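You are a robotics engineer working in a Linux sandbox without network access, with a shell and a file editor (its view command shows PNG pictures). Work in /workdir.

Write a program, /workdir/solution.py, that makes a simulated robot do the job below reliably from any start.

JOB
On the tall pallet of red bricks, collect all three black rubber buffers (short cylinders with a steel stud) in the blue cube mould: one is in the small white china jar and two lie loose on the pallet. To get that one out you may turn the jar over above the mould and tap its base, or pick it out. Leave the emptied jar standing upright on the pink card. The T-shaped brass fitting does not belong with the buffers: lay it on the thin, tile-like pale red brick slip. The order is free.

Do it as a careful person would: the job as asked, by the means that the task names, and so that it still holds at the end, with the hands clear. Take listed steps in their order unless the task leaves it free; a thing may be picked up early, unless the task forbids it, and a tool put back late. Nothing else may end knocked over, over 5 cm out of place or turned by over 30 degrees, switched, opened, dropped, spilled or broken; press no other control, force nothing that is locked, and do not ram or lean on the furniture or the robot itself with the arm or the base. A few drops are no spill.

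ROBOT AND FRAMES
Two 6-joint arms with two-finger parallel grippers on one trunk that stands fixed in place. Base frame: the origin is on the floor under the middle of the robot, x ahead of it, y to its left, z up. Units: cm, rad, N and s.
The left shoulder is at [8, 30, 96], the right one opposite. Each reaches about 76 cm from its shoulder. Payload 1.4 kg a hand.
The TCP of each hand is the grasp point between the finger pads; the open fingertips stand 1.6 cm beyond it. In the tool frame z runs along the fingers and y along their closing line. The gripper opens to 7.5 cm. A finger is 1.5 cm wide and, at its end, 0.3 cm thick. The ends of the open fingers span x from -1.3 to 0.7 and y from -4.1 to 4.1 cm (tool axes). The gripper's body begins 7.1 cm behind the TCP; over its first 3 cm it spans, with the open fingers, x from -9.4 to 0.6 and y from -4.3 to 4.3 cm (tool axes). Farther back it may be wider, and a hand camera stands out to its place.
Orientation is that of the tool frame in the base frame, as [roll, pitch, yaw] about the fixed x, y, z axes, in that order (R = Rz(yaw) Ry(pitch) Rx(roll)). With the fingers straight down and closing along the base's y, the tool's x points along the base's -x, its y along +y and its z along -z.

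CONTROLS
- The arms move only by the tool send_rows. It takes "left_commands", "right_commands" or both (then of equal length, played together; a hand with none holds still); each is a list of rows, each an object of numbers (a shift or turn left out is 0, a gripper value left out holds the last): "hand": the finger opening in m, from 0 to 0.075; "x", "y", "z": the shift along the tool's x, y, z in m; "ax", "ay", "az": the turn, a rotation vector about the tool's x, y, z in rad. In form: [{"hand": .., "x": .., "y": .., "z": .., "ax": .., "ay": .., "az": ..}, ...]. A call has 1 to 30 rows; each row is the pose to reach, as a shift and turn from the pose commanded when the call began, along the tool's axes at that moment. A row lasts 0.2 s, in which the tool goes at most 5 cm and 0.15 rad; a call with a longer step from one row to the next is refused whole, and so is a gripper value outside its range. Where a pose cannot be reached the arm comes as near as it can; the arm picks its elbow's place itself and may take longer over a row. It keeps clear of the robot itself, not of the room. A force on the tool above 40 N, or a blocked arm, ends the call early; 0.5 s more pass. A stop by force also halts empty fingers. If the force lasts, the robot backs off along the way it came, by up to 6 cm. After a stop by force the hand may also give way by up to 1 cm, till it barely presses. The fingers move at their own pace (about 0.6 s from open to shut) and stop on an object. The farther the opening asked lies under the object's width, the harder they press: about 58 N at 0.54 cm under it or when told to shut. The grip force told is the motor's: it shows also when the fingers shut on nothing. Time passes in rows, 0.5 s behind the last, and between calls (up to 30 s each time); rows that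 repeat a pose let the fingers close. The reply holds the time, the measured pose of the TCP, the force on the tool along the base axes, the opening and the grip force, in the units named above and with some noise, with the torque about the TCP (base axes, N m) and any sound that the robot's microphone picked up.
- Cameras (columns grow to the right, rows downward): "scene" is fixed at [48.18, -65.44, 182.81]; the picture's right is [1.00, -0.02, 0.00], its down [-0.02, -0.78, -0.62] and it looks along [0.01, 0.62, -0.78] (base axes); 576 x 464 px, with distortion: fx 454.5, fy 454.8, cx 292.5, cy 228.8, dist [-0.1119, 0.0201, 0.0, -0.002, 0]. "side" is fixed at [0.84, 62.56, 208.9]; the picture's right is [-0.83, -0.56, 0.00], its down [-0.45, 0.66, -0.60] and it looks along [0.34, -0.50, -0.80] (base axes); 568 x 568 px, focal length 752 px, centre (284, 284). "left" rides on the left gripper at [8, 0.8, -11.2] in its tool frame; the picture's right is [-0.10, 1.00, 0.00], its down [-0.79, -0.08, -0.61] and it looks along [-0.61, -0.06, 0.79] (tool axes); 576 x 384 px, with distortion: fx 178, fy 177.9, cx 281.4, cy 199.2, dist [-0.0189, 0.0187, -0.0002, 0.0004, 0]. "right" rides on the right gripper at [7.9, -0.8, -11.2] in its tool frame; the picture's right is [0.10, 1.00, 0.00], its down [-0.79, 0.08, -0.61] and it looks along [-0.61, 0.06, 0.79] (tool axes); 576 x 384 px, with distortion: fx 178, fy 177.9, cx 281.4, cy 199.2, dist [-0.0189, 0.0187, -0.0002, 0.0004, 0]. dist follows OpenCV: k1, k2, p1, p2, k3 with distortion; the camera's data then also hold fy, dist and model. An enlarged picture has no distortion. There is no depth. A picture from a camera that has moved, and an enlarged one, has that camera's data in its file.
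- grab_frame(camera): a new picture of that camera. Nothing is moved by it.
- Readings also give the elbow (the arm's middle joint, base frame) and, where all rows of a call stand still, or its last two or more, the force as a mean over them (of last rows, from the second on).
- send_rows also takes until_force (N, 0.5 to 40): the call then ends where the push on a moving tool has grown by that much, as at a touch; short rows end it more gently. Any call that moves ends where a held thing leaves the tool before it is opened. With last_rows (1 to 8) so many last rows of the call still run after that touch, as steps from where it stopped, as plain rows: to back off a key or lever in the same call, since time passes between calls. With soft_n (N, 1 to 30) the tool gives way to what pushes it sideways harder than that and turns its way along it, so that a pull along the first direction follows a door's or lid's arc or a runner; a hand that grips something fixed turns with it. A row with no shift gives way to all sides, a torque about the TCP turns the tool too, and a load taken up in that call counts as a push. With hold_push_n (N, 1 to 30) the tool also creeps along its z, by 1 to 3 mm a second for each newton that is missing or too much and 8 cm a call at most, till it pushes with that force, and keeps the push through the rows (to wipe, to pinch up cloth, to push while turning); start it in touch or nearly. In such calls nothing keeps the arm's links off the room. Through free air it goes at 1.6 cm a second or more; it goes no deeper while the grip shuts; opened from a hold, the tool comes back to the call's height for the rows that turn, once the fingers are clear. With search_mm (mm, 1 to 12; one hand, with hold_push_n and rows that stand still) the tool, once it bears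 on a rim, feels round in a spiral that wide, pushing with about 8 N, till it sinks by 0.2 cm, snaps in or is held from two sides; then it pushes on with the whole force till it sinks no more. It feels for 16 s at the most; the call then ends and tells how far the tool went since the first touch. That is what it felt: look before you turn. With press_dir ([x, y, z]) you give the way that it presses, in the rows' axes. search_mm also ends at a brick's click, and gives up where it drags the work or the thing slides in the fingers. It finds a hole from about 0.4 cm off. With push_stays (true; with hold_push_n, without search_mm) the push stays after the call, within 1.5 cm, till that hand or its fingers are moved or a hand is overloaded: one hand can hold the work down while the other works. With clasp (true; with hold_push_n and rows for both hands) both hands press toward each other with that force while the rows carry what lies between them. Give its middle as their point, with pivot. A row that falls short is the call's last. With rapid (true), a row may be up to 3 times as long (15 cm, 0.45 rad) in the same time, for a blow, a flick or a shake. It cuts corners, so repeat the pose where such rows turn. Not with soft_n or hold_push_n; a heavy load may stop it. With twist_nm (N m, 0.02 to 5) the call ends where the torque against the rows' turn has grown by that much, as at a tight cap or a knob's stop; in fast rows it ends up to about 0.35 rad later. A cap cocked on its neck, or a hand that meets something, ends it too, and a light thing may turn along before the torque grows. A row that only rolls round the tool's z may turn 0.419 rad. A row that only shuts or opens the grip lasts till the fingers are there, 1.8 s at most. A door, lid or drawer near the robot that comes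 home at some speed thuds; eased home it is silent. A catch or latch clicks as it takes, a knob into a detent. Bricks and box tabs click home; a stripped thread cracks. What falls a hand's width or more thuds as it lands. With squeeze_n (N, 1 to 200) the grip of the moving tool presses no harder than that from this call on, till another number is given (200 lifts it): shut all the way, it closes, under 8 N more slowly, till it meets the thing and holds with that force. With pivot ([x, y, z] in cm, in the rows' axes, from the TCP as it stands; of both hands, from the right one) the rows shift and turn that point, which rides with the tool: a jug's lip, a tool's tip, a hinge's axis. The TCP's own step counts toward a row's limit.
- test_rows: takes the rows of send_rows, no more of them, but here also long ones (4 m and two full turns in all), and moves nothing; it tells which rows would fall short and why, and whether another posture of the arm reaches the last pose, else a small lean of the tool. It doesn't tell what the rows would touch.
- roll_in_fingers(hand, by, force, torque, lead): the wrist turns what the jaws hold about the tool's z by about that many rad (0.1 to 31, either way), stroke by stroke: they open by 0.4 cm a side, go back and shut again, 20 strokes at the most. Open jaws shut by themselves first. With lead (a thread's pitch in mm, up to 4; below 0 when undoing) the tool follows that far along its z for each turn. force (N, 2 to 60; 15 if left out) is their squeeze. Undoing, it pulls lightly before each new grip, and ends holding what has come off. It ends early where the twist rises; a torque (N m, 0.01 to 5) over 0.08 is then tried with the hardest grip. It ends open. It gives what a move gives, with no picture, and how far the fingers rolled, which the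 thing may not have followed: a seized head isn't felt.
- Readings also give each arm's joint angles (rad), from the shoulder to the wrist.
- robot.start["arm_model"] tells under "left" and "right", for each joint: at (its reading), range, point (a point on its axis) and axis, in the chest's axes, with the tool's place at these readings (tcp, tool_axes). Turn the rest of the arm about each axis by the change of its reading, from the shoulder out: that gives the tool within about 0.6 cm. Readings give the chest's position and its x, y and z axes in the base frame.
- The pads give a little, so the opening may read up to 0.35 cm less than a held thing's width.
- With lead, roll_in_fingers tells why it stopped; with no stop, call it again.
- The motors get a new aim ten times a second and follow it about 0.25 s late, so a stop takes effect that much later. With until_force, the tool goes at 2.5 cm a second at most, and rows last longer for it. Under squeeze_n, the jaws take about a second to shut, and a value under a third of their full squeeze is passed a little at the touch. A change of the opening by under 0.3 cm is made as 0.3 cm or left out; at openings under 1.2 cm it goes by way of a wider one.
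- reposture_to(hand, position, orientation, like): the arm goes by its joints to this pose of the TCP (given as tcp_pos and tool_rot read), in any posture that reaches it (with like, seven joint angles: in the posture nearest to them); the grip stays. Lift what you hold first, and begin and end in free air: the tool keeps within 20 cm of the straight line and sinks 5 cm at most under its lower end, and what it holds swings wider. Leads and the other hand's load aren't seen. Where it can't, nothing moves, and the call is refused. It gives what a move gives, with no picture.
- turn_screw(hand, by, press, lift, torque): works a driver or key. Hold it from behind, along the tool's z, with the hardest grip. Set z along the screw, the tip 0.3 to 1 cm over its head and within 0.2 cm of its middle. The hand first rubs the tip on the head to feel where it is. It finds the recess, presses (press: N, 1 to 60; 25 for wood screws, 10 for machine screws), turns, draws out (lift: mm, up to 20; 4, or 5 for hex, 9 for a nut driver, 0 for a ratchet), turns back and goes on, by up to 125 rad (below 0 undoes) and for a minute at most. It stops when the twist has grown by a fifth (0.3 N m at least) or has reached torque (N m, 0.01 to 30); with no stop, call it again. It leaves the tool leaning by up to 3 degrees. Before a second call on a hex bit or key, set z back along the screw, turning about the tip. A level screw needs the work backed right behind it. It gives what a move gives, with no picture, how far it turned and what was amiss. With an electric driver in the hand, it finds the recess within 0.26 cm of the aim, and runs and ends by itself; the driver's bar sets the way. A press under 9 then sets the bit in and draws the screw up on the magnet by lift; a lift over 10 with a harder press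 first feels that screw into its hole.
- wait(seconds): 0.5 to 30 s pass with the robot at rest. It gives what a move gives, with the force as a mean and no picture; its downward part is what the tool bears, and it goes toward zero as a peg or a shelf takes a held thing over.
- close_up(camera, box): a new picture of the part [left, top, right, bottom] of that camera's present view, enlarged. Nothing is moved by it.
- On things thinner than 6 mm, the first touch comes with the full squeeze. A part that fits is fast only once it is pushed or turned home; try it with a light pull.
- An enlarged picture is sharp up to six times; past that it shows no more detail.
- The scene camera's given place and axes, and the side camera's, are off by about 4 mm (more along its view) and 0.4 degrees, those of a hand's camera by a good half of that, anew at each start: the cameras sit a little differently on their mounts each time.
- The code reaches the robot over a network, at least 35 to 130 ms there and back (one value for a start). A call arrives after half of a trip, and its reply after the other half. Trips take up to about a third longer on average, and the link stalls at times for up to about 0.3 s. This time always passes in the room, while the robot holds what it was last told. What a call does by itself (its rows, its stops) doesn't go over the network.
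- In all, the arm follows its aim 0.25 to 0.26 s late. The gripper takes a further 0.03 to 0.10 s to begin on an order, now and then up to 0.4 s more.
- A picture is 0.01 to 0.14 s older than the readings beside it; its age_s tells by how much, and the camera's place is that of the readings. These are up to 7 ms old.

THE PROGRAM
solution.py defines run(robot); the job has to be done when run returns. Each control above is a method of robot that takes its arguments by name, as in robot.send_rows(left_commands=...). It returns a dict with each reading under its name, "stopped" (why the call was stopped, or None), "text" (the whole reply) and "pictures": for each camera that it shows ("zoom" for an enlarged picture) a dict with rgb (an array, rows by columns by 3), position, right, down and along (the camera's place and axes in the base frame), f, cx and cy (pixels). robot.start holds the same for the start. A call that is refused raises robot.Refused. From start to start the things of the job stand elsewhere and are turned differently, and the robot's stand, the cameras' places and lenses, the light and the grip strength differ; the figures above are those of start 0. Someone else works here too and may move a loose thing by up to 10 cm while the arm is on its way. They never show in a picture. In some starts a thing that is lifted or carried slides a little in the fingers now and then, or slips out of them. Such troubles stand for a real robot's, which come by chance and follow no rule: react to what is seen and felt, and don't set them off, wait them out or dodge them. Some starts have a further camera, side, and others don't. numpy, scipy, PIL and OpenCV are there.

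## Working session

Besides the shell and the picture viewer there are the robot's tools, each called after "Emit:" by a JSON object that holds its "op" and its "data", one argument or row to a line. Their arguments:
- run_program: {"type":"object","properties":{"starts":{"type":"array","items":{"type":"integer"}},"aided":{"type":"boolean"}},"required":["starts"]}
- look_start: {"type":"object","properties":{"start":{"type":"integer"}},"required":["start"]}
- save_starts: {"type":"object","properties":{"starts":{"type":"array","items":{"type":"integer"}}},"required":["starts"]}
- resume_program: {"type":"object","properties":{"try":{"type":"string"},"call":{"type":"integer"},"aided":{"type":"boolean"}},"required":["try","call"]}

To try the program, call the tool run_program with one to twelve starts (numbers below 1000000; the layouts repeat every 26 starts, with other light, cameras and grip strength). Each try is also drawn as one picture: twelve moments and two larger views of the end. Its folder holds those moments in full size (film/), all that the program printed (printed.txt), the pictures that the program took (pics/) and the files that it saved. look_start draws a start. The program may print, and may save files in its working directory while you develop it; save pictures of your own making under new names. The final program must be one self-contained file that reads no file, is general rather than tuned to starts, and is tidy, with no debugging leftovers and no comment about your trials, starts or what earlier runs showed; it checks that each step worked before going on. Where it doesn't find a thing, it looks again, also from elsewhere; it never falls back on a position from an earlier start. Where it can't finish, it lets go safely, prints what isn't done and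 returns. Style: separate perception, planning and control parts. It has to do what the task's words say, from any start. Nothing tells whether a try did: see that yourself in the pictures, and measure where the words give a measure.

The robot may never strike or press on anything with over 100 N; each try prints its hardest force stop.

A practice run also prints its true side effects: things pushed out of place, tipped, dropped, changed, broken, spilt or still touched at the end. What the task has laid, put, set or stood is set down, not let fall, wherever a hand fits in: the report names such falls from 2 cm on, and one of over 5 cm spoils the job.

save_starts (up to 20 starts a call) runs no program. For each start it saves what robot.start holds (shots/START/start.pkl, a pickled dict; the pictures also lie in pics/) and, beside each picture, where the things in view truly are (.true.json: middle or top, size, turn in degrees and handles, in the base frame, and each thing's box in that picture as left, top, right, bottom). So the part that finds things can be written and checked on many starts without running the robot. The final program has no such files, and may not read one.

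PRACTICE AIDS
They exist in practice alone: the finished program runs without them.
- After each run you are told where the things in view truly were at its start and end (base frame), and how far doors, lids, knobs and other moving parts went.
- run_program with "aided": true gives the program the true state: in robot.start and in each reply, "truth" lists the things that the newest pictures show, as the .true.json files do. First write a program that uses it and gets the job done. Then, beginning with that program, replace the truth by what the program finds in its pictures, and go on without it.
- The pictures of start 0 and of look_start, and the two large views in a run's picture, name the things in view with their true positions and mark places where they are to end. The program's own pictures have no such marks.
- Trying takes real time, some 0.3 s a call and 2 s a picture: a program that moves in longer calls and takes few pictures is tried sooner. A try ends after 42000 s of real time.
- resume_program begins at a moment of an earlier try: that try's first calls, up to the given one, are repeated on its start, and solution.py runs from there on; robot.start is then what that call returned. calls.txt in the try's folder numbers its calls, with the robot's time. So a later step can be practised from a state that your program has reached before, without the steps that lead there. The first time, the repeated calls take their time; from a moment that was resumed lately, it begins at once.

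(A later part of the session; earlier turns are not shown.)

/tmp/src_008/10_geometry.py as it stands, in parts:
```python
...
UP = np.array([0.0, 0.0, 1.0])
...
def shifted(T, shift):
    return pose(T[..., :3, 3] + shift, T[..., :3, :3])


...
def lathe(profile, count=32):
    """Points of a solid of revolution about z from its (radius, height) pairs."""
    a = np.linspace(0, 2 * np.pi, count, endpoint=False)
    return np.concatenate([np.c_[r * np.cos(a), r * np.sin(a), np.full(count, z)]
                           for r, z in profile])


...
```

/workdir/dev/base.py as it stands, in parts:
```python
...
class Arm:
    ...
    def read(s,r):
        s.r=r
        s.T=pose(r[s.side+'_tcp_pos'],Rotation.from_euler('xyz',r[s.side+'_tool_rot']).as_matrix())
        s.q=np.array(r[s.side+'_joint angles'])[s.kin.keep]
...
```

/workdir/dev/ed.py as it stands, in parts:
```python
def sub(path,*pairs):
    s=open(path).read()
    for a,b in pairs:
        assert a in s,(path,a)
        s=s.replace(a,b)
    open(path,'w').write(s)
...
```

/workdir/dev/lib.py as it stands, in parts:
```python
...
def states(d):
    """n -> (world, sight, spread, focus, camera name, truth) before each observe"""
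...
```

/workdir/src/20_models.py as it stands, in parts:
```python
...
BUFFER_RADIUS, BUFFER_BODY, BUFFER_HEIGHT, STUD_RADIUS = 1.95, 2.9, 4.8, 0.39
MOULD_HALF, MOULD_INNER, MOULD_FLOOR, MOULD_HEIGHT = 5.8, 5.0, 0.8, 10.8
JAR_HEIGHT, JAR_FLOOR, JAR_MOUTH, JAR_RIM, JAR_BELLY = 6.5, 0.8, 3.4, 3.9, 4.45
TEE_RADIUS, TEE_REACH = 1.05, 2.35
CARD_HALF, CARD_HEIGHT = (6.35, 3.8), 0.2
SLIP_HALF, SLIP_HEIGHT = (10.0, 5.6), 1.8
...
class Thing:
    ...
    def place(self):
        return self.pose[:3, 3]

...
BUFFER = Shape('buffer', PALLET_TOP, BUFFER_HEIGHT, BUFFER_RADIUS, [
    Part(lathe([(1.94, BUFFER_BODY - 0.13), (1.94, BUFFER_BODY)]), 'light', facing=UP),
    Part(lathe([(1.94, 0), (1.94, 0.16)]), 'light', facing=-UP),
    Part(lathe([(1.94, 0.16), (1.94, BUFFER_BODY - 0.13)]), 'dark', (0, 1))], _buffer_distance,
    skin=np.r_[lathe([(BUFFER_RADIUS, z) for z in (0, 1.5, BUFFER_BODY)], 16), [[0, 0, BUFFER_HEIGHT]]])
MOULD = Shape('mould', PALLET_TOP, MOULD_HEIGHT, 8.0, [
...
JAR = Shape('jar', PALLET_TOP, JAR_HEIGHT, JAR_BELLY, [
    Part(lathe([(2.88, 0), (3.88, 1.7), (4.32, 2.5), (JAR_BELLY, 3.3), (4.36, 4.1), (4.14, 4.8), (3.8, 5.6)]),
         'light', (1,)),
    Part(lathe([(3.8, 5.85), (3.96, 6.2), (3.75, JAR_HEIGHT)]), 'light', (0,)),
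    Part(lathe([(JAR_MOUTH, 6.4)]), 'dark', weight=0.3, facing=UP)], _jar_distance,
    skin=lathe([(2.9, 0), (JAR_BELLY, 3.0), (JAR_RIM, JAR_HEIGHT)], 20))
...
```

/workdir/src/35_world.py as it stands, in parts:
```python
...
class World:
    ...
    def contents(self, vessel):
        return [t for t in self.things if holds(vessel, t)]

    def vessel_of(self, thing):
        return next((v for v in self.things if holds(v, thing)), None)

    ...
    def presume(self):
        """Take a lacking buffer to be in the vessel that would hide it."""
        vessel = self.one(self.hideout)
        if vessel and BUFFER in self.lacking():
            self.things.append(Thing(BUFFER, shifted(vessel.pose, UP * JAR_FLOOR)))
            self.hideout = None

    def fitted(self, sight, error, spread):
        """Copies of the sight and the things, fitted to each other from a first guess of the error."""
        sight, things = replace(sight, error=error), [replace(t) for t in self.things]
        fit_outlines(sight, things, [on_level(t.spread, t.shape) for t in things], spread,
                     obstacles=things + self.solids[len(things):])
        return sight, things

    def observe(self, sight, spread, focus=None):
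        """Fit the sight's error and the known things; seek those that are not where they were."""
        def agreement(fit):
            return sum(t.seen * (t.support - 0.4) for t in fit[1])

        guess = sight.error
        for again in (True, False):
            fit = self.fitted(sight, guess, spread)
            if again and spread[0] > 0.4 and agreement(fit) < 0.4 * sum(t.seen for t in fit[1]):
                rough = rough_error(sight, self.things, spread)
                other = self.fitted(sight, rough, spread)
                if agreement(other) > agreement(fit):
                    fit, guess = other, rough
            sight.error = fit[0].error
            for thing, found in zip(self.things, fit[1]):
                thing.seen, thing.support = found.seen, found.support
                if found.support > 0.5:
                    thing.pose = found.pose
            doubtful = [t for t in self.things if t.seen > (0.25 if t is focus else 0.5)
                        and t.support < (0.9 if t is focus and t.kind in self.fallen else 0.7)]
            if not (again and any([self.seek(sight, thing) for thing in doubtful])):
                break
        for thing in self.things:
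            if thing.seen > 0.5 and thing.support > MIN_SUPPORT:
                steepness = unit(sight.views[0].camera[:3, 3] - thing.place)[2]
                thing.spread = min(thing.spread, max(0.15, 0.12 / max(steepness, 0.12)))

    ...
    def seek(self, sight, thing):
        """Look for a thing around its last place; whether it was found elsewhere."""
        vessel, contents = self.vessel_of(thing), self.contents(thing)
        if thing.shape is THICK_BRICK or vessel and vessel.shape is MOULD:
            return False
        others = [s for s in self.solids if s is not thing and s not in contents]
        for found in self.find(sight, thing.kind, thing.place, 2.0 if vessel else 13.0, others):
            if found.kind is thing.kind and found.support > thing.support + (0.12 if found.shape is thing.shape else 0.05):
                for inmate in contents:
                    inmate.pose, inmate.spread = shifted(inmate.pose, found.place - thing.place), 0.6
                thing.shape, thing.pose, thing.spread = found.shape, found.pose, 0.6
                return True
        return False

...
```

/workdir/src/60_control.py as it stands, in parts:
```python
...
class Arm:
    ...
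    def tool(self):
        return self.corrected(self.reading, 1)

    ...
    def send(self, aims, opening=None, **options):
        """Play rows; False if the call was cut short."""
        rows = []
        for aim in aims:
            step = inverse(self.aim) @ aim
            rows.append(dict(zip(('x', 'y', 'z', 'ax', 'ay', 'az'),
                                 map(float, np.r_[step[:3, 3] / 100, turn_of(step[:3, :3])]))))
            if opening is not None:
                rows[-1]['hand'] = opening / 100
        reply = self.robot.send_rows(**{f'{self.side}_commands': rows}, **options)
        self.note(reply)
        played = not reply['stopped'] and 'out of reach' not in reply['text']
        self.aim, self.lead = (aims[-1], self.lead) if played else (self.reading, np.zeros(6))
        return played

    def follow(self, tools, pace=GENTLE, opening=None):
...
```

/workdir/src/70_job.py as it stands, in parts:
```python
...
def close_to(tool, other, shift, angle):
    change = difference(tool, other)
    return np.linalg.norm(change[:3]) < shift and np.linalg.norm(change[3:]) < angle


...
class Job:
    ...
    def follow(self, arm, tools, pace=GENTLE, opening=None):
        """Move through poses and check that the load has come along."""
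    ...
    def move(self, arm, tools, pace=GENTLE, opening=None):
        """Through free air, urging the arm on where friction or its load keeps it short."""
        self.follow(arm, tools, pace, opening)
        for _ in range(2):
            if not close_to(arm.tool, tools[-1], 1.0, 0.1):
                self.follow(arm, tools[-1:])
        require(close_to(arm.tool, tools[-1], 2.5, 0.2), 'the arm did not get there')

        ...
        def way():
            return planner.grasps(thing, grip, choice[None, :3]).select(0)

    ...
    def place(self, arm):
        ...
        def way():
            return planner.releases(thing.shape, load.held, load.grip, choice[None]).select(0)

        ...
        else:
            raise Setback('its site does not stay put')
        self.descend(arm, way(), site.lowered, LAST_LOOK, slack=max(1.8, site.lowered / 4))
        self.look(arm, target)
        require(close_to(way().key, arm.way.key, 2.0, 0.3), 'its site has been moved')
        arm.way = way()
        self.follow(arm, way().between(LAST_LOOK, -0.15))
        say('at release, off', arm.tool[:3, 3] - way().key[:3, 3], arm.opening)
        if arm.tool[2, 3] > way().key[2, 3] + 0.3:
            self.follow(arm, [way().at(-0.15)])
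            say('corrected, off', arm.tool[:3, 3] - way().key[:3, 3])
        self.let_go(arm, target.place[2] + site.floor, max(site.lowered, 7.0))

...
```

View /workdir/v/a.png

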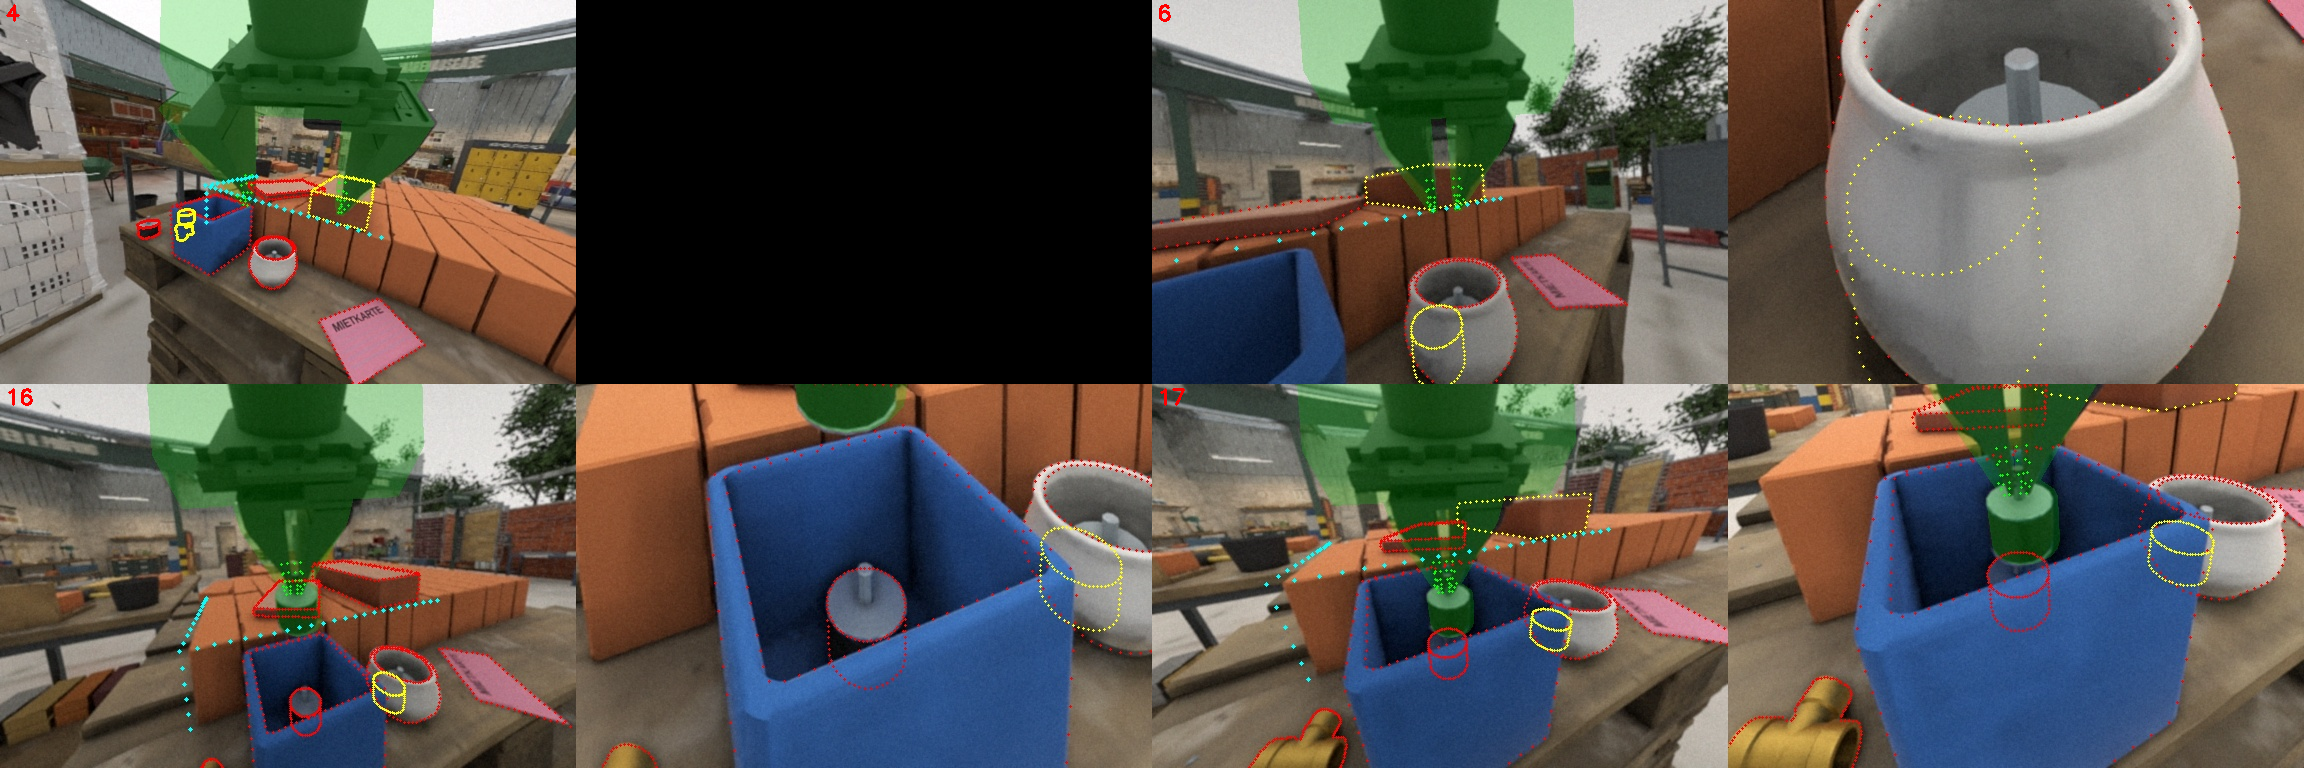

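```bash
cd /workdir && cat > /tmp/e.py <<'E'
exec(open('dev/ed.py').read())
sub('src/20_models.py',("skin=np.r_[lathe([(BUFFER_RADIUS, z) for z in (0, 1.5, BUFFER_BODY)], 16), [[0, 0, BUFFER_HEIGHT]]])",
"""skin=np.r_[lathe([(BUFFER_RADIUS, z) for z in (0, 1.5, BUFFER_BODY)], 16), lathe([(1.1, 0)], 8),
               [[0, 0, 0], [0, 0, BUFFER_HEIGHT]]])"""),
("JAR_HEIGHT, JAR_FLOOR, JAR_MOUTH, JAR_RIM, JAR_BELLY = 6.5, 0.8, 3.4, 3.9, 4.45\n",
 "JAR_HEIGHT, JAR_FLOOR, JAR_MOUTH, JAR_RIM, JAR_BELLY = 6.5, 0.8, 3.4, 3.9, 4.45\nJAR_PLAY = 0.9              # how far off the jar's middle a buffer can stand in it\n"))
sub('src/35_world.py',
("self.things.append(Thing(BUFFER, shifted(vessel.pose, UP * JAR_FLOOR)))","self.things.append(Thing(BUFFER, shifted(vessel.pose, UP * JAR_FLOOR), spread=0.3))"),
("""            for thing, found in zip(self.things, fit[1]):
                thing.seen, thing.support = found.seen, found.support
                if found.support > 0.5:
                    thing.pose = found.pose
""","""            for thing, found in sorted(zip(self.things, fit[1]), key=lambda pair: -pair[0].shape.radius):
                thing.seen, thing.support = found.seen, found.support
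                if found.support > 0.5 and found.seen > 0.15:
                    self.relocate(thing, found.pose)
"""),
("""                for inmate in contents:
                    inmate.pose, inmate.spread = shifted(inmate.pose, found.place - thing.place), 0.6
                thing.shape, thing.pose, thing.spread = found.shape, found.pose, 0.6
                return True
""","""                if self.relocate(thing, found.pose):
                    thing.shape, thing.spread = found.shape, 0.6
                    return True
"""),
("""    def fitted(self, sight""","""    def relocate(self, thing, to):
        \"\"\"Give a thing a new pose, and take its contents along; False where it cannot be.\"\"\"
        vessel = self.vessel_of(thing)
        if vessel and vessel.shape is JAR and np.linalg.norm((to[:3, 3] - vessel.place)[:2]) > JAR_PLAY:
            return False
        for inmate in self.contents(thing):
            inmate.pose = shifted(inmate.pose, to[:3, 3] - thing.place)
        thing.pose = to
        return True

    def fitted(self, sight"""),
("if found.kind is thing.kind and found.support","if found.kind is thing.kind and found.support"))
sub('src/60_control.py',
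('''        played = not reply['stopped'] and 'out of reach' not in reply['text']
        self.aim, self.lead = (aims[-1], self.lead) if played else (self.reading, np.zeros(6))
        return played
''','''        played = not reply['stopped'] and ('out of reach' not in reply['text'] or aims[-1] is self.aim)
        self.aim = aims[-1]
        if not played:
            self.reckon_afresh()
        return played

    def reckon_afresh(self):
        """Take the arm to be commanded to where it is."""
        self.aim, self.lead = self.reading, np.zeros(6)
'''))
sub('src/70_job.py',
('''        for _ in range(2):
            if not close_to(arm.tool, tools[-1], 1.0, 0.1):
                self.follow(arm, tools[-1:])
''','''        for attempt in range(3):
            if not close_to(arm.tool, tools[-1], 1.0, 0.1):
                if attempt == 1:
                    arm.reckon_afresh()
                self.follow(arm, tools[-1:])
'''),
("""        if arm.tool[2, 3] > way().key[2, 3] + 0.3:
""","""        if 0.3 < arm.tool[2, 3] - way().key[2, 3] < 0.9:      # any higher, it rests on something
"""))
E
python /tmp/e.py && ./mk.sh && cat > dev/o1.py <<'E'
# re-observe logged states: o1.py run n n
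exec(open('/workdir/dev/lib.py').read())
S=states(sys.argv[1])
for n in map(int,sys.argv[2:]):
    W,s,sp,f=S[n]()
    for t in W.things:
        if W.vessel_of(t) and W.vessel_of(t).shape is JAR: t.spread=min(t.spread,0.3)
    W.observe(s,sp,f)
    print(n,' '.join('%s%s %.2f/%.2f %s'%('*'*(t is f),t.shape.name[:3],t.seen,t.support,t.place[:2]) for t in W.things if t.seen>0))
E
python dev/o1.py 010_start5 6; for s in 2 6 18 20 24; do grep -m3 "\*buf" runs/010_start$s/trace.txt | sed 's/.*err \[[^]]*\]//' | cut -c1-200; done
```

```text
6 sli 0.58/0.88 [71.73  4.15] thi 0.37/0.23 [ 71.83 -12.7 ] car 1.00/1.00 [ 52.05 -23.12] jar 0.88/0.95 [52.06 -5.68] *buf 0.22/0.80 [52.09 -5.7 ]
 mou:1.0/0.90 sli:0.5/0.90 thi:0.5/0.17 buf:0.1/0.89 car:0.4/1.00 jar:1.0/0.97 *buf:0.3/0.90 [ 50.36 -14.42  95.3 ]
 mou:0.9/0.91 sli:0.1/1.00 thi:0.5/0.15 buf:0.1/0.85 car:0.5/1.00 jar:0.7/0.94 *buf:0.3/0.86 [ 50.37 -14.41  95.3 ]
 mou:0.7/0.92 thi:0.3/0.48 car:0.5/0.97 jar:0.6/0.97 *buf:0.1/0.64 [ 50.37 -14.36  95.3 ]
 mou:1.0/0.90 jar:1.0/0.98 sli:0.5/0.87 thi:0.7/0.30 buf:0.5/0.92 *buf:0.3/0.83 [ 54.74 -10.61  95.3 ]
 mou:1.0/0.89 jar:0.8/0.96 sli:0.1/1.00 thi:0.4/0.72 car:0.2/1.00 buf:0.1/0.88 *buf:0.2/0.78 [ 54.82 -10.69  95.3 ]
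 mou:0.6/0.85 jar:0.2/0.91 sli:1.0/0.94 thi:0.2/0.67 buf:1.0/0.93 buf:0.9/0.86 *buf:0.1/0.86 [54.91  6.92 95.3 ]
 mou:1.0/0.95 jar:1.0/0.99 sli:0.2/1.00 thi:0.8/0.69 car:0.5/1.00 buf:0.7/0.69 *buf:0.6/1.00 [ 47.06 -19.48  95.3 ]
 mou:0.8/0.93 jar:0.7/0.92 thi:0.4/0.58 car:0.4/1.00 buf:0.6/0.69 *buf:0.4/0.89 [ 47.09 -19.49  95.3 ]
 mou:0.8/0.92 jar:0.6/0.96 thi:0.1/0.50 car:0.3/0.94 buf:0.5/0.68 *buf:0.1/0.85 [ 47.04 -19.5   95.3 ]
 sli:0.5/0.81 thi:0.8/0.60 mou:0.8/0.82 jar:1.0/0.95 car:0.1/1.00 buf:0.4/0.70 *buf:0.7/0.98 [42.02 -9.94 95.3 ]
 sli:0.0/0.00 thi:0.3/0.19 mou:0.6/0.95 jar:0.7/0.97 car:0.1/1.00 buf:0.3/0.74 *buf:0.4/0.94 [42.   -9.95 95.3 ]
 thi:0.1/0.38 mou:0.6/0.89 jar:0.6/0.95 car:0.1/1.00 buf:0.3/0.71 *buf:0.1/0.64 [42.03 -9.94 95.3 ]
 mou:0.4/0.85 jar:0.4/0.81 thi:0.6/0.44 buf:0.7/0.89 sli:1.0/0.92 *buf:0.1/0.67 [60.42  1.15 95.3 ]
 buf:1.0/0.90 *buf:0.7/0.94 sli:0.1/1.00 [41.96 18.25 94.5 ]
 tee:1.0/0.96 buf:1.0/0.82 *buf:1.0/0.82 sli:0.1/1.00 [41.99 18.19 94.5 ]
```

Emit:
{"op": "run_program", "data": {
  "starts": [5,8,10,11,13,14,15,17,19,22,23,25],
  "aided": true
}}

```text
start 5: the program ran to its end; ended at 365 s after 134 calls; force stops 0; side effects: none; picture: runs/011_start5/film.png
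truly, at the start (base frame, cm): rubber buffer middle [51.5, -5.4, 97.7], turned 94.0 degrees; empty cube mould middle [50.1, 9.6, 99.9], turned 94.0 degrees; rubber buffer middle [44.8, 26.2, 96.9], turned 179.0 degrees; rubber buffer middle [53.8, 26.7, 96.9], turned 177.0 degrees; sugar bowl middle [51.5, -5.4, 97.7], turned 94.0 degrees; index card middle [51.3, -23.2, 94.6], turned -37.0 degrees; brass tee middle [49.9, 20.1, 95.5], turned -113.0 degrees; brick slip middle [70.9, 4.4, 106.6], turned 155.0 degrees; facing brick middle [69.5, 19.9, 100.0], turned -176.0 degrees; facing brick middle [72.5, -32.8, 100.1], turned -177.0 degrees; facing brick middle [72.4, -26.3, 100.1], turned -177.0 degrees; facing brick middle [69.6, 13.2, 100.0], turned -176.0 degrees; facing brick middle [71.7, -19.7, 100.0], turned -176.0 degrees
truly, at the end (base frame, cm): rubber buffer middle [53.0, 6.9, 97.7], turned 135.0 degrees; empty cube mould middle [50.1, 9.3, 99.9], turned 94.0 degrees; rubber buffer middle [47.7, 6.5, 97.7], turned -179.0 degrees; rubber buffer middle [51.3, 11.5, 97.7], turned -153.0 degrees; sugar bowl middle [51.2, -23.2, 98.0], turned 70.0 degrees; index card middle [51.3, -23.2, 94.6], turned -37.0 degrees; brass tee middle [67.0, 5.2, 108.5], turned -100.0 degrees; brick slip middle [70.9, 4.4, 106.6], turned 155.0 degrees; facing brick middle [69.5, 19.9, 100.0], turned -176.0 degrees; facing brick middle [72.5, -32.8, 100.1], turned -177.0 degrees
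Done.

start 8: the program ran to its end; ended at 377 s after 141 calls; force stops 0; side effects: none; picture: runs/011_start8/film.png
truly, at the start (base frame, cm): rubber buffer middle [49.3, -11.4, 97.7], turned 94.0 degrees; empty cube mould middle [46.9, 5.7, 99.9], turned 9.0 degrees; rubber buffer middle [44.7, 26.7, 96.9], turned 91.0 degrees; rubber buffer middle [52.2, 25.9, 96.9], turned -72.0 degrees; sugar bowl middle [49.3, -11.4, 97.7], turned 94.0 degrees; index card middle [48.7, -25.0, 94.6], turned -66.0 degrees; brass tee middle [45.5, 17.7, 95.5], turned 101.0 degrees; brick slip middle [68.6, -1.5, 106.6], turned 156.0 degrees; facing brick middle [67.1, 14.0, 100.0], turned -176.0 degrees; facing brick middle [69.6, -25.5, 100.0], turned -176.0 degrees; facing brick middle [70.5, -32.1, 100.1], turned -176.0 degrees; facing brick middle [69.1, -19.0, 100.1], turned -176.0 degrees; facing brick middle [67.2, 7.3, 100.0], turned -176.0 degrees; facing brick middle [70.6, -38.7, 100.1], turned -176.0 degrees; facing brick middle [68.9, -12.4, 100.1], turned -176.0 degrees
truly, at the end (base frame, cm): rubber buffer middle [49.1, 8.5, 97.7], turned 110.0 degrees; empty cube mould middle [46.9, 5.7, 99.9], turned 9.0 degrees; rubber buffer middle [49.4, 3.7, 97.7], turned 104.0 degrees; rubber buffer middle [45.6, 5.5, 97.7], turned -150.0 degrees; sugar bowl middle [48.7, -25.0, 98.0], turned 59.0 degrees; index card middle [48.7, -25.0, 94.6], turned -66.0 degrees; brass tee middle [65.7, -2.6, 108.5], turned -168.0 degrees; brick slip middle [68.6, -1.5, 106.6], turned 156.0 degrees; facing brick middle [70.5, -32.1, 100.1], turned -176.0 degrees; facing brick middle [69.4, -18.5, 108.5], turned -174.0 degrees; facing brick middle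 [70.6, -38.7, 100.1], turned -176.0 degrees; facing brick middle [69.6, -25.5, 100.0], turned -176.0 degrees; facing brick middle [67.1, 14.0, 100.0], turned -176.0 degrees; facing brick middle [71.3, -45.3, 100.1], turned -176.0 degrees; facing brick middle [69.1, -19.0, 100.1], turned -176.0 degrees
Done.

start 10: the program ran to its end; ended at 360 s after 140 calls; force stops 0; side effects: none; picture: runs/011_start10/film.png
truly, at the start (base frame, cm): rubber buffer middle [50.9, -6.9, 97.7], turned 89.0 degrees; empty cube mould middle [49.7, 10.1, 99.9], turned -106.0 degrees; rubber buffer middle [50.9, 29.2, 96.9], turned -25.0 degrees; rubber buffer middle [57.6, 30.5, 96.9], turned 153.0 degrees; sugar bowl middle [50.9, -6.9, 97.7], turned 89.0 degrees; index card middle [49.9, -26.0, 94.6], turned 127.0 degrees; brass tee middle [50.1, 21.9, 95.5], turned -124.0 degrees; brick slip middle [71.1, 1.3, 106.6], turned 151.0 degrees; facing brick middle [70.2, -29.4, 100.1], turned 179.0 degrees; facing brick middle [69.8, -35.9, 100.1], turned 179.0 degrees; facing brick middle [70.0, -22.7, 100.0], turned 179.0 degrees; facing brick middle [69.9, -42.6, 100.1], turned 179.0 degrees; facing brick middle [70.0, -16.2, 100.1], turned 179.0 degrees; facing brick middle [70.9, 16.9, 100.0], turned 179.0 degrees
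truly, at the end (base frame, cm): rubber buffer middle [51.4, 7.0, 97.7], turned 115.0 degrees; empty cube mould middle [49.7, 10.1, 99.9], turned -106.0 degrees; rubber buffer middle [52.8, 11.6, 97.7], turned -23.0 degrees; rubber buffer middle [48.1, 10.6, 97.7], turned 136.0 degrees; sugar bowl middle [49.9, -26.1, 98.0], turned 59.0 degrees; index card middle [49.9, -26.0, 94.6], turned 127.0 degrees; brass tee middle [67.0, 0.9, 108.5], turned -77.0 degrees; brick slip middle [71.1, 1.3, 106.6], turned 151.0 degrees; facing brick middle [69.8, -35.9, 100.1], turned 179.0 degrees; facing brick middle [70.2, -29.4, 100.1], turned 179.0 degrees; facing brick middle [69.9, -42.6, 100.1], turned 179.0 degrees; facing brick middle [70.0, -22.7, 100.0], turned 179.0 degrees; facing brick middle [70.3, -15.7, 108.5], turned -179.0 degrees; facing brick middle [69.7, -49.2, 100.1], turned 179.0 degrees
Done.

start 11: the program ran to its end; ended at 417 s after 147 calls; force stops 0; side effects: none; picture: runs/011_start11/film.png
truly, at the start (base frame, cm): rubber buffer middle [50.3, -12.9, 97.7], turned 95.0 degrees; empty cube mould middle [47.6, -0.1, 99.9], turned 9.0 degrees; rubber buffer middle [45.3, 25.7, 96.9], turned 173.0 degrees; rubber buffer middle [53.4, 25.1, 96.9], turned -130.0 degrees; sugar bowl middle [50.3, -12.9, 97.7], turned 95.0 degrees; index card middle [51.1, -28.7, 94.6], turned -70.0 degrees; brass tee middle [44.6, 15.5, 95.5], turned 113.0 degrees; brick slip middle [69.5, -2.6, 106.6], turned 157.0 degrees; facing brick middle [67.6, 12.8, 100.0], turned -175.0 degrees; facing brick middle [70.9, -26.6, 100.0], turned -175.0 degrees; facing brick middle [70.3, -20.2, 100.1], turned -175.0 degrees; facing brick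 middle [71.9, -33.2, 100.1], turned -175.0 degrees; facing brick middle [67.9, 6.2, 100.0], turned -175.0 degrees; facing brick middle [72.1, -39.8, 100.1], turned -175.0 degrees; facing brick middle [69.9, -13.5, 100.1], turned -175.0 degrees
truly, at the end (base frame, cm): rubber buffer middle [49.1, 2.2, 97.7], turned 154.0 degrees; empty cube mould middle [47.6, -0.1, 99.9], turned 9.0 degrees; rubber buffer middle [50.5, -2.1, 97.7], turned 176.0 degrees; rubber buffer middle [45.5, -2.6, 97.7], turned -111.0 degrees; sugar bowl middle [51.4, -28.6, 98.0], turned 87.0 degrees; index card middle [51.1, -28.7, 94.6], turned -70.0 degrees; brass tee middle [64.6, -4.4, 108.5], turned 112.0 degrees; brick slip middle [69.5, -2.6, 106.6], turned 157.0 degrees; facing brick middle [70.5, -19.6, 108.5], turned -173.0 degrees; facing brick middle [70.9, -26.6, 100.0], turned -175.0 degrees; facing brick middle [71.9, -33.2, 100.1], turned -175.0 degrees; facing brick middle [70.3, -20.2, 100.1], turned -175.0 degrees; facing brick middle [72.1, -39.8, 100.1], turned -175.0 degrees; facing brick middle [69.9, -13.5, 100.1], turned -175.0 degrees
transfer: the tee is not in its place
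transfer: no hand gets at the tee
transfer: no hand gets at the tee
transfer: no hand gets at the tee
transfer: no hand gets at the tee
Not done: tee not in its place

start 13: the program ran to its end; ended at 338 s after 131 calls; force stops 0; side effects: none; picture: runs/011_start13/film.png
truly, at the start (base frame, cm): rubber buffer middle [52.5, -10.0, 97.7], turned 90.0 degrees; empty cube mould middle [52.1, 5.0, 99.9], turned 90.0 degrees; rubber buffer middle [51.8, 27.0, 96.9], turned 90.0 degrees; rubber buffer middle [59.9, 24.4, 96.9], turned 90.0 degrees; sugar bowl middle [52.5, -10.0, 97.7], turned 90.0 degrees; index card middle [52.4, -23.0, 94.6], turned 90.0 degrees; brass tee middle [52.1, 18.0, 95.5], turned 90.0 degrees; brick slip middle [72.6, -1.7, 106.6], turned 151.0 degrees; facing brick middle [71.6, -25.7, 100.0], turned 179.0 degrees; facing brick middle [71.9, -32.4, 100.1], turned 179.0 degrees; facing brick middle [71.5, -38.9, 100.1], turned 179.0 degrees; facing brick middle [71.6, -19.2, 100.1], turned 179.0 degrees
truly, at the end (base frame, cm): rubber buffer middle [55.1, 7.4, 97.7], turned 85.0 degrees; empty cube mould middle [52.1, 5.0, 99.9], turned 89.0 degrees; rubber buffer middle [54.3, 2.4, 97.7], turned 82.0 degrees; rubber buffer middle [50.6, 5.6, 97.7], turned 88.0 degrees; sugar bowl middle [52.2, -23.1, 98.0], turned 75.0 degrees; index card middle [52.4, -23.0, 94.6], turned 90.0 degrees; brass tee middle [67.4, 0.3, 108.5], turned 75.0 degrees; brick slip middle [72.6, -1.7, 106.6], turned 151.0 degrees; facing brick middle [71.5, -38.9, 100.1], turned 179.0 degrees; facing brick middle [71.9, -32.4, 100.1], turned 179.0 degrees; facing brick middle [71.9, -18.7, 108.5], turned -179.0 degrees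; facing brick middle [71.6, -25.7, 100.0], turned 179.0 degrees; facing brick middle [71.7, -45.6, 100.1], turned 179.0 degrees
Done.

start 14: the program ran to its end; ended at 362 s after 137 calls; force stops 0; side effects: none; picture: runs/011_start14/film.png
truly, at the start (base frame, cm): rubber buffer middle [48.1, -16.7, 97.7], turned 96.0 degrees; empty cube mould middle [46.1, -1.9, 99.9], turned 96.0 degrees; rubber buffer middle [43.4, 20.0, 96.9], turned 96.0 degrees; rubber buffer middle [51.8, 18.3, 96.9], turned 96.0 degrees; sugar bowl middle [48.1, -16.7, 97.7], turned 96.0 degrees; index card middle [49.3, -29.7, 94.6], turned 96.0 degrees; brass tee middle [44.7, 11.1, 95.5], turned 96.0 degrees; brick slip middle [67.1, -6.3, 106.6], turned 157.0 degrees; facing brick middle [68.1, -23.8, 100.1], turned -175.0 degrees; facing brick middle [68.8, -30.3, 100.0], turned -174.0 degrees; facing brick middle [67.7, -17.2, 100.1], turned -174.0 degrees; facing brick middle [69.7, -36.9, 100.1], turned -175.0 degrees; facing brick middle [66.8, -10.7, 100.1], turned -174.0 degrees; facing brick middle [70.0, -43.5, 100.1], turned -174.0 degrees; facing brick middle [68.3, -23.3, 108.5], turned -173.0 degrees; facing brick middle [65.2, 9.1, 100.0], turned -174.0 degrees
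truly, at the end (base frame, cm): rubber buffer middle [48.5, -0.6, 97.7], turned 78.0 degrees; empty cube mould middle [46.1, -1.9, 99.9], turned 96.0 degrees; rubber buffer middle [45.2, -4.7, 97.7], turned 90.0 degrees; rubber buffer middle [43.8, 0.2, 97.7], turned 73.0 degrees; sugar bowl middle [49.1, -29.8, 98.0], turned 103.0 degrees; index card middle [49.3, -29.7, 94.6], turned 96.0 degrees; brass tee middle [62.8, -8.8, 108.5], turned 115.0 degrees; brick slip middle [67.1, -6.3, 106.6], turned 157.0 degrees; facing brick middle [68.3, -23.3, 108.5], turned -173.0 degrees; facing brick middle [68.8, -30.3, 100.0], turned -174.0 degrees; facing brick middle [68.1, -23.8, 100.1], turned -175.0 degrees; facing brick middle [69.7, -36.9, 100.1], turned -175.0 degrees; facing brick middle [70.0, -43.5, 100.1], turned -174.0 degrees; facing brick middle [67.7, -17.2, 100.1], turned -174.0 degrees; facing brick middle [65.2, 9.1, 100.0], turned -174.0 degrees
Done.

start 15: the program ran to its end; ended at 413 s after 147 calls; force stops 0; side effects: none; picture: runs/011_start15/film.png
truly, at the start (base frame, cm): rubber buffer middle [50.4, -13.1, 97.7], turned 85.0 degrees; empty cube mould middle [51.3, 1.8, 99.9], turned 85.0 degrees; rubber buffer middle [52.9, 23.8, 96.9], turned 85.0 degrees; rubber buffer middle [60.8, 20.5, 96.9], turned 85.0 degrees; sugar bowl middle [50.4, -13.1, 97.7], turned 85.0 degrees; index card middle [49.2, -26.1, 94.6], turned 85.0 degrees; brass tee middle [52.4, 14.8, 95.5], turned 85.0 degrees; brick slip middle [71.1, -6.6, 106.6], turned 146.0 degrees; facing brick middle [68.1, -30.4, 100.0], turned 175.0 degrees; facing brick middle [67.8, -37.1, 100.1], turned 174.0 degrees; facing brick middle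 [68.7, -24.0, 100.1], turned 174.0 degrees; facing brick middle [66.8, -43.6, 100.1], turned 174.0 degrees; facing brick middle [69.6, -17.4, 100.1], turned 175.0 degrees; facing brick middle [66.5, -50.3, 100.1], turned 174.0 degrees; facing brick middle [69.0, -23.4, 108.5], turned 176.0 degrees
truly, at the end (base frame, cm): rubber buffer middle [54.4, 4.0, 97.7], turned 84.0 degrees; empty cube mould middle [51.4, 1.9, 99.9], turned 85.0 degrees; rubber buffer middle [53.4, -0.7, 97.7], turned 71.0 degrees; rubber buffer middle [48.7, 0.0, 97.7], turned 75.0 degrees; sugar bowl middle [49.1, -26.1, 98.0], turned 60.0 degrees; index card middle [49.2, -26.1, 94.6], turned 85.0 degrees; brass tee middle [65.5, -4.1, 108.5], turned 69.0 degrees; brick slip middle [71.1, -6.6, 106.6], turned 146.0 degrees; facing brick middle [67.8, -37.1, 100.1], turned 174.0 degrees; facing brick middle [69.0, -23.4, 108.5], turned 176.0 degrees; facing brick middle [66.8, -43.6, 100.1], turned 174.0 degrees; facing brick middle [68.1, -30.4, 100.0], turned 175.0 degrees; facing brick middle [66.5, -50.3, 100.1], turned 174.0 degrees; facing brick middle [68.7, -24.0, 100.1], turned 174.0 degrees; facing brick middle [65.8, -56.8, 100.1], turned 174.0 degrees; facing brick middle [69.6, -17.4, 100.1], turned 175.0 degrees
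pick: it slipped out of the fingers
transfer: the tee is not in its place
place: the arm was stopped on its way
transfer: the arm was stopped on its way
Done.

start 17: the program ran to its end; ended at 424 s after 142 calls; force stops 0; side effects: none; picture: runs/011_start17/film.png
truly, at the start (base frame, cm): rubber buffer middle [48.6, -19.9, 97.7], turned 96.0 degrees; empty cube mould middle [46.5, -5.0, 99.9], turned 96.0 degrees; rubber buffer middle [41.8, 14.6, 96.9], turned 21.0 degrees; rubber buffer middle [60.7, 19.4, 96.9], turned -13.0 degrees; sugar bowl middle [48.6, -19.9, 97.7], turned 96.0 degrees; index card middle [47.9, -40.1, 94.6], turned 94.0 degrees; brass tee middle [47.8, 4.4, 95.5], turned 178.0 degrees; brick slip middle [67.6, -9.3, 106.6], turned 158.0 degrees; facing brick middle [65.6, 6.1, 100.0], turned -174.0 degrees; facing brick middle [68.6, -26.9, 100.1], turned -174.0 degrees; facing brick middle [69.3, -33.3, 100.0], turned -174.0 degrees; facing brick middle [68.2, -20.2, 100.1], turned -174.0 degrees; facing brick middle [67.3, -13.7, 100.1], turned -174.0 degrees; facing brick middle [65.9, -0.6, 100.0], turned -174.0 degrees; facing brick middle [70.3, -39.9, 100.1], turned -174.0 degrees; facing brick middle [68.8, -26.3, 108.5], turned -172.0 degrees
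truly, at the end (base frame, cm): rubber buffer middle [48.6, -3.0, 97.7], turned 91.0 degrees; empty cube mould middle [46.5, -5.0, 99.9], turned 96.0 degrees; rubber buffer middle [43.6, -6.0, 97.7], turned 6.0 degrees; rubber buffer middle [49.3, -7.5, 97.7], turned -60.0 degrees; sugar bowl middle [48.0, -40.2, 98.0], turned 55.0 degrees; index card middle [47.9, -40.1, 94.6], turned 94.0 degrees; brass tee middle [63.1, -7.8, 108.5], turned -99.0 degrees; brick slip middle [67.6, -9.3, 106.6], turned 158.0 degrees; facing brick middle [68.8, -26.3, 108.5], turned -172.0 degrees; facing brick middle [69.3, -33.3, 100.0], turned -174.0 degrees; facing brick middle [68.6, -26.9, 100.1], turned -174.0 degrees; facing brick middle [70.3, -39.9, 100.1], turned -174.0 degrees; facing brick middle [68.2, -20.2, 100.1], turned -174.0 degrees; facing brick middle [70.6, -46.5, 100.1], turned -174.0 degrees; facing brick middle [67.3, -13.7, 100.1], turned -174.0 degrees
pick: it has been moved
transfer: the buffer is not in its place
pick: it has been moved
transfer: the buffer is not in its place
transfer: no hand gets at the tee
Done.

start 19: the program ran to its end; ended at 385 s after 137 calls; force stops 0; side effects: none; picture: runs/011_start19/film.png
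truly, at the start (base frame, cm): rubber buffer middle [53.3, -11.8, 97.7], turned 94.0 degrees; empty cube mould middle [51.7, 3.1, 99.9], turned 94.0 degrees; rubber buffer middle [49.6, 25.0, 96.9], turned 94.0 degrees; rubber buffer middle [57.9, 23.2, 96.9], turned 94.0 degrees; sugar bowl middle [53.3, -11.8, 97.7], turned 94.0 degrees; index card middle [54.3, -24.7, 94.6], turned 94.0 degrees; brass tee middle [50.6, 16.1, 95.5], turned 94.0 degrees; brick slip middle [72.6, -1.8, 106.6], turned 156.0 degrees; facing brick middle [73.7, -25.8, 100.0], turned -176.0 degrees
truly, at the end (base frame, cm): rubber buffer middle [54.1, 5.7, 97.7], turned 92.0 degrees; empty cube mould middle [51.7, 3.1, 99.9], turned 94.0 degrees; rubber buffer middle [54.2, 0.5, 97.7], turned 95.0 degrees; rubber buffer middle [49.2, 5.2, 97.3], turned -138.0 degrees; sugar bowl middle [53.9, -24.7, 98.0], turned 58.0 degrees; index card middle [54.3, -24.7, 94.6], turned 94.0 degrees; brass tee middle [67.0, -0.9, 108.5], turned 77.0 degrees; brick slip middle [72.6, -1.8, 106.6], turned 156.0 degrees
pick: it has been moved
transfer: the buffer is not in its place
Done.

start 22: the program ran to its end; ended at 421 s after 169 calls; force stops 0; side effects: none; picture: runs/011_start22/film.png
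truly, at the start (base frame, cm): rubber buffer middle [51.5, -4.5, 97.7], turned 86.0 degrees; empty cube mould middle [52.1, 10.5, 99.9], turned 86.0 degrees; rubber buffer middle [49.9, 35.7, 96.9], turned -167.0 degrees; rubber buffer middle [59.1, 34.5, 96.9], turned -91.0 degrees; sugar bowl middle [51.5, -4.5, 97.7], turned 86.0 degrees; index card middle [48.5, -18.4, 94.6], turned -88.0 degrees; brass tee middle [56.4, 22.0, 95.5], turned 129.0 degrees; brick slip middle [72.0, 2.4, 106.6], turned 148.0 degrees; facing brick middle [68.5, -34.7, 100.1], turned 176.0 degrees; facing brick middle [69.3, -28.2, 100.1], turned 175.0 degrees; facing brick middle [68.2, -41.3, 100.1], turned 175.0 degrees; facing brick middle [69.5, -21.5, 100.0], turned 176.0 degrees; facing brick middle [67.6, -47.9, 100.1], turned 176.0 degrees; facing brick middle [69.9, -15.0, 100.1], turned 175.0 degrees
truly, at the end (base frame, cm): empty cube mould middle [52.1, 10.5, 99.9], turned 86.0 degrees; sugar bowl middle [49.0, -18.4, 98.0], turned 84.0 degrees; index card middle [48.5, -18.3, 94.6], turned -88.0 degrees; brass tee middle [69.7, 2.3, 108.5], turned -165.0 degrees; brick slip middle [72.0, 2.4, 106.6], turned 148.0 degrees; facing brick middle [68.5, -34.7, 100.1], turned 176.0 degrees; facing brick middle [68.2, -41.3, 100.1], turned 175.0 degrees; facing brick middle [69.3, -28.2, 100.1], turned 175.0 degrees; facing brick middle [67.6, -47.9, 100.1], turned 176.0 degrees; facing brick middle [69.5, -21.5, 100.0], turned 176.0 degrees; facing brick middle [70.4, -14.5, 108.5], turned 177.0 degrees; facing brick middle [67.3, -54.5, 100.1], turned 176.0 degrees
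pick: it slipped out of the fingers
transfer: the tee is not in its place
transfer: no hand gets at the tee
transfer: no hand gets at the tee
transfer: no hand gets at the tee
transfer: no hand gets at the tee
Not done: tee not in its place

start 23: the program ran to its end; ended at 344 s after 131 calls; force stops 0; side effects: none; picture: runs/011_start23/film.png
truly, at the start (base frame, cm): rubber buffer middle [52.1, -14.5, 97.7], turned 89.0 degrees; empty cube mould middle [51.9, 0.5, 99.9], turned 89.0 degrees; rubber buffer middle [55.3, 25.0, 96.9], turned -111.0 degrees; rubber buffer middle [69.3, 24.6, 96.9], turned 138.0 degrees; sugar bowl middle [52.1, -14.5, 97.7], turned 89.0 degrees; index card middle [50.7, -30.3, 94.6], turned 131.0 degrees; brass tee middle [48.4, 16.4, 95.5], turned -163.0 degrees; brick slip middle [72.3, -6.4, 106.6], turned 151.0 degrees; facing brick middle [71.0, -30.5, 100.0], turned 179.0 degrees; facing brick middle [71.1, -24.0, 100.1], turned 179.0 degrees; facing brick middle [71.2, -37.1, 100.1], turned 179.0 degrees; facing brick middle [70.7, -43.7, 100.1], turned 179.0 degrees; facing brick middle [71.5, -17.3, 100.1], turned 179.0 degrees
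truly, at the end (base frame, cm): rubber buffer middle [54.3, 2.6, 97.7], turned 81.0 degrees; empty cube mould middle [51.9, 0.5, 99.9], turned 89.0 degrees; rubber buffer middle [54.4, -2.1, 97.7], turned -127.0 degrees; rubber buffer middle [50.2, -1.5, 97.7], turned 113.0 degrees; sugar bowl middle [50.6, -30.4, 98.0], turned 54.0 degrees; index card middle [50.7, -30.3, 94.6], turned 131.0 degrees; brass tee middle [70.1, -6.8, 108.5], turned -167.0 degrees; brick slip middle [72.3, -6.4, 106.6], turned 151.0 degrees; facing brick middle [71.4, -23.4, 108.5], turned -179.0 degrees; facing brick middle [71.0, -30.5, 100.0], turned 179.0 degrees; facing brick middle [71.2, -37.1, 100.1], turned 179.0 degrees; facing brick middle [70.7, -43.7, 100.1], turned 179.0 degrees; facing brick middle [71.1, -24.0, 100.1], turned 179.0 degrees
Done.

start 25: the program ran to its end; ended at 307 s after 108 calls; force stops 0; side effects: none; picture: runs/011_start25/film.png
truly, at the start (base frame, cm): rubber buffer middle [51.2, -1.4, 97.7], turned 87.0 degrees; empty cube mould middle [51.4, 12.3, 99.9], turned 91.0 degrees; rubber buffer middle [54.0, 37.8, 96.9], turned 170.0 degrees; rubber buffer middle [69.6, 36.0, 96.9], turned 179.0 degrees; sugar bowl middle [51.2, -1.4, 97.7], turned 87.0 degrees; index card middle [50.6, -23.7, 94.6], turned -83.0 degrees; brass tee middle [52.3, 26.9, 95.5], turned -117.0 degrees; brick slip middle [71.6, 5.8, 106.6], turned 148.0 degrees; facing brick middle [68.6, -31.3, 100.1], turned 176.0 degrees; facing brick middle [68.5, -38.0, 100.1], turned 176.0 degrees; facing brick middle [69.3, -24.8, 100.1], turned 176.0 degrees; facing brick middle [68.0, -44.5, 100.1], turned 176.0 degrees; facing brick middle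 [69.4, -18.1, 100.0], turned 176.0 degrees; facing brick middle [72.1, 21.4, 100.0], turned 177.0 degrees; facing brick middle [67.7, -51.1, 100.1], turned 177.0 degrees; facing brick middle [69.8, -11.6, 100.1], turned 176.0 degrees
truly, at the end (base frame, cm): rubber buffer middle [53.8, 9.5, 97.7], turned 107.0 degrees; empty cube mould middle [51.4, 12.3, 99.9], turned 91.0 degrees; rubber buffer middle [54.0, 14.8, 97.7], turned -177.0 degrees; rubber buffer middle [49.1, 12.3, 97.7], turned 177.0 degrees; sugar bowl middle [51.2, -1.4, 97.7], turned 87.0 degrees; index card middle [50.6, -23.7, 94.6], turned -83.0 degrees; brass tee middle [68.0, 7.3, 108.5], turned -106.0 degrees; brick slip middle [71.6, 5.8, 106.6], turned 148.0 degrees; facing brick middle [68.6, -31.3, 100.1], turned 176.0 degrees; facing brick middle [68.5, -38.0, 100.1], turned 176.0 degrees; facing brick middle [68.0, -44.5, 100.1], turned 176.0 degrees; facing brick middle [69.3, -24.8, 100.1], turned 176.0 degrees; facing brick middle [67.7, -51.1, 100.1], turned 177.0 degrees; facing brick middle [69.4, -18.1, 100.0], turned 176.0 degrees; facing brick middle [70.1, -11.1, 108.5], turned 178.0 degrees; facing brick middle [67.1, -57.7, 100.0], turned 177.0 degrees
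transfer: no hand gets at the jar
transfer: no hand gets at the jar
transfer: no hand gets at the jar
transfer: no hand gets at the jar
Not done: jar not in its place
```

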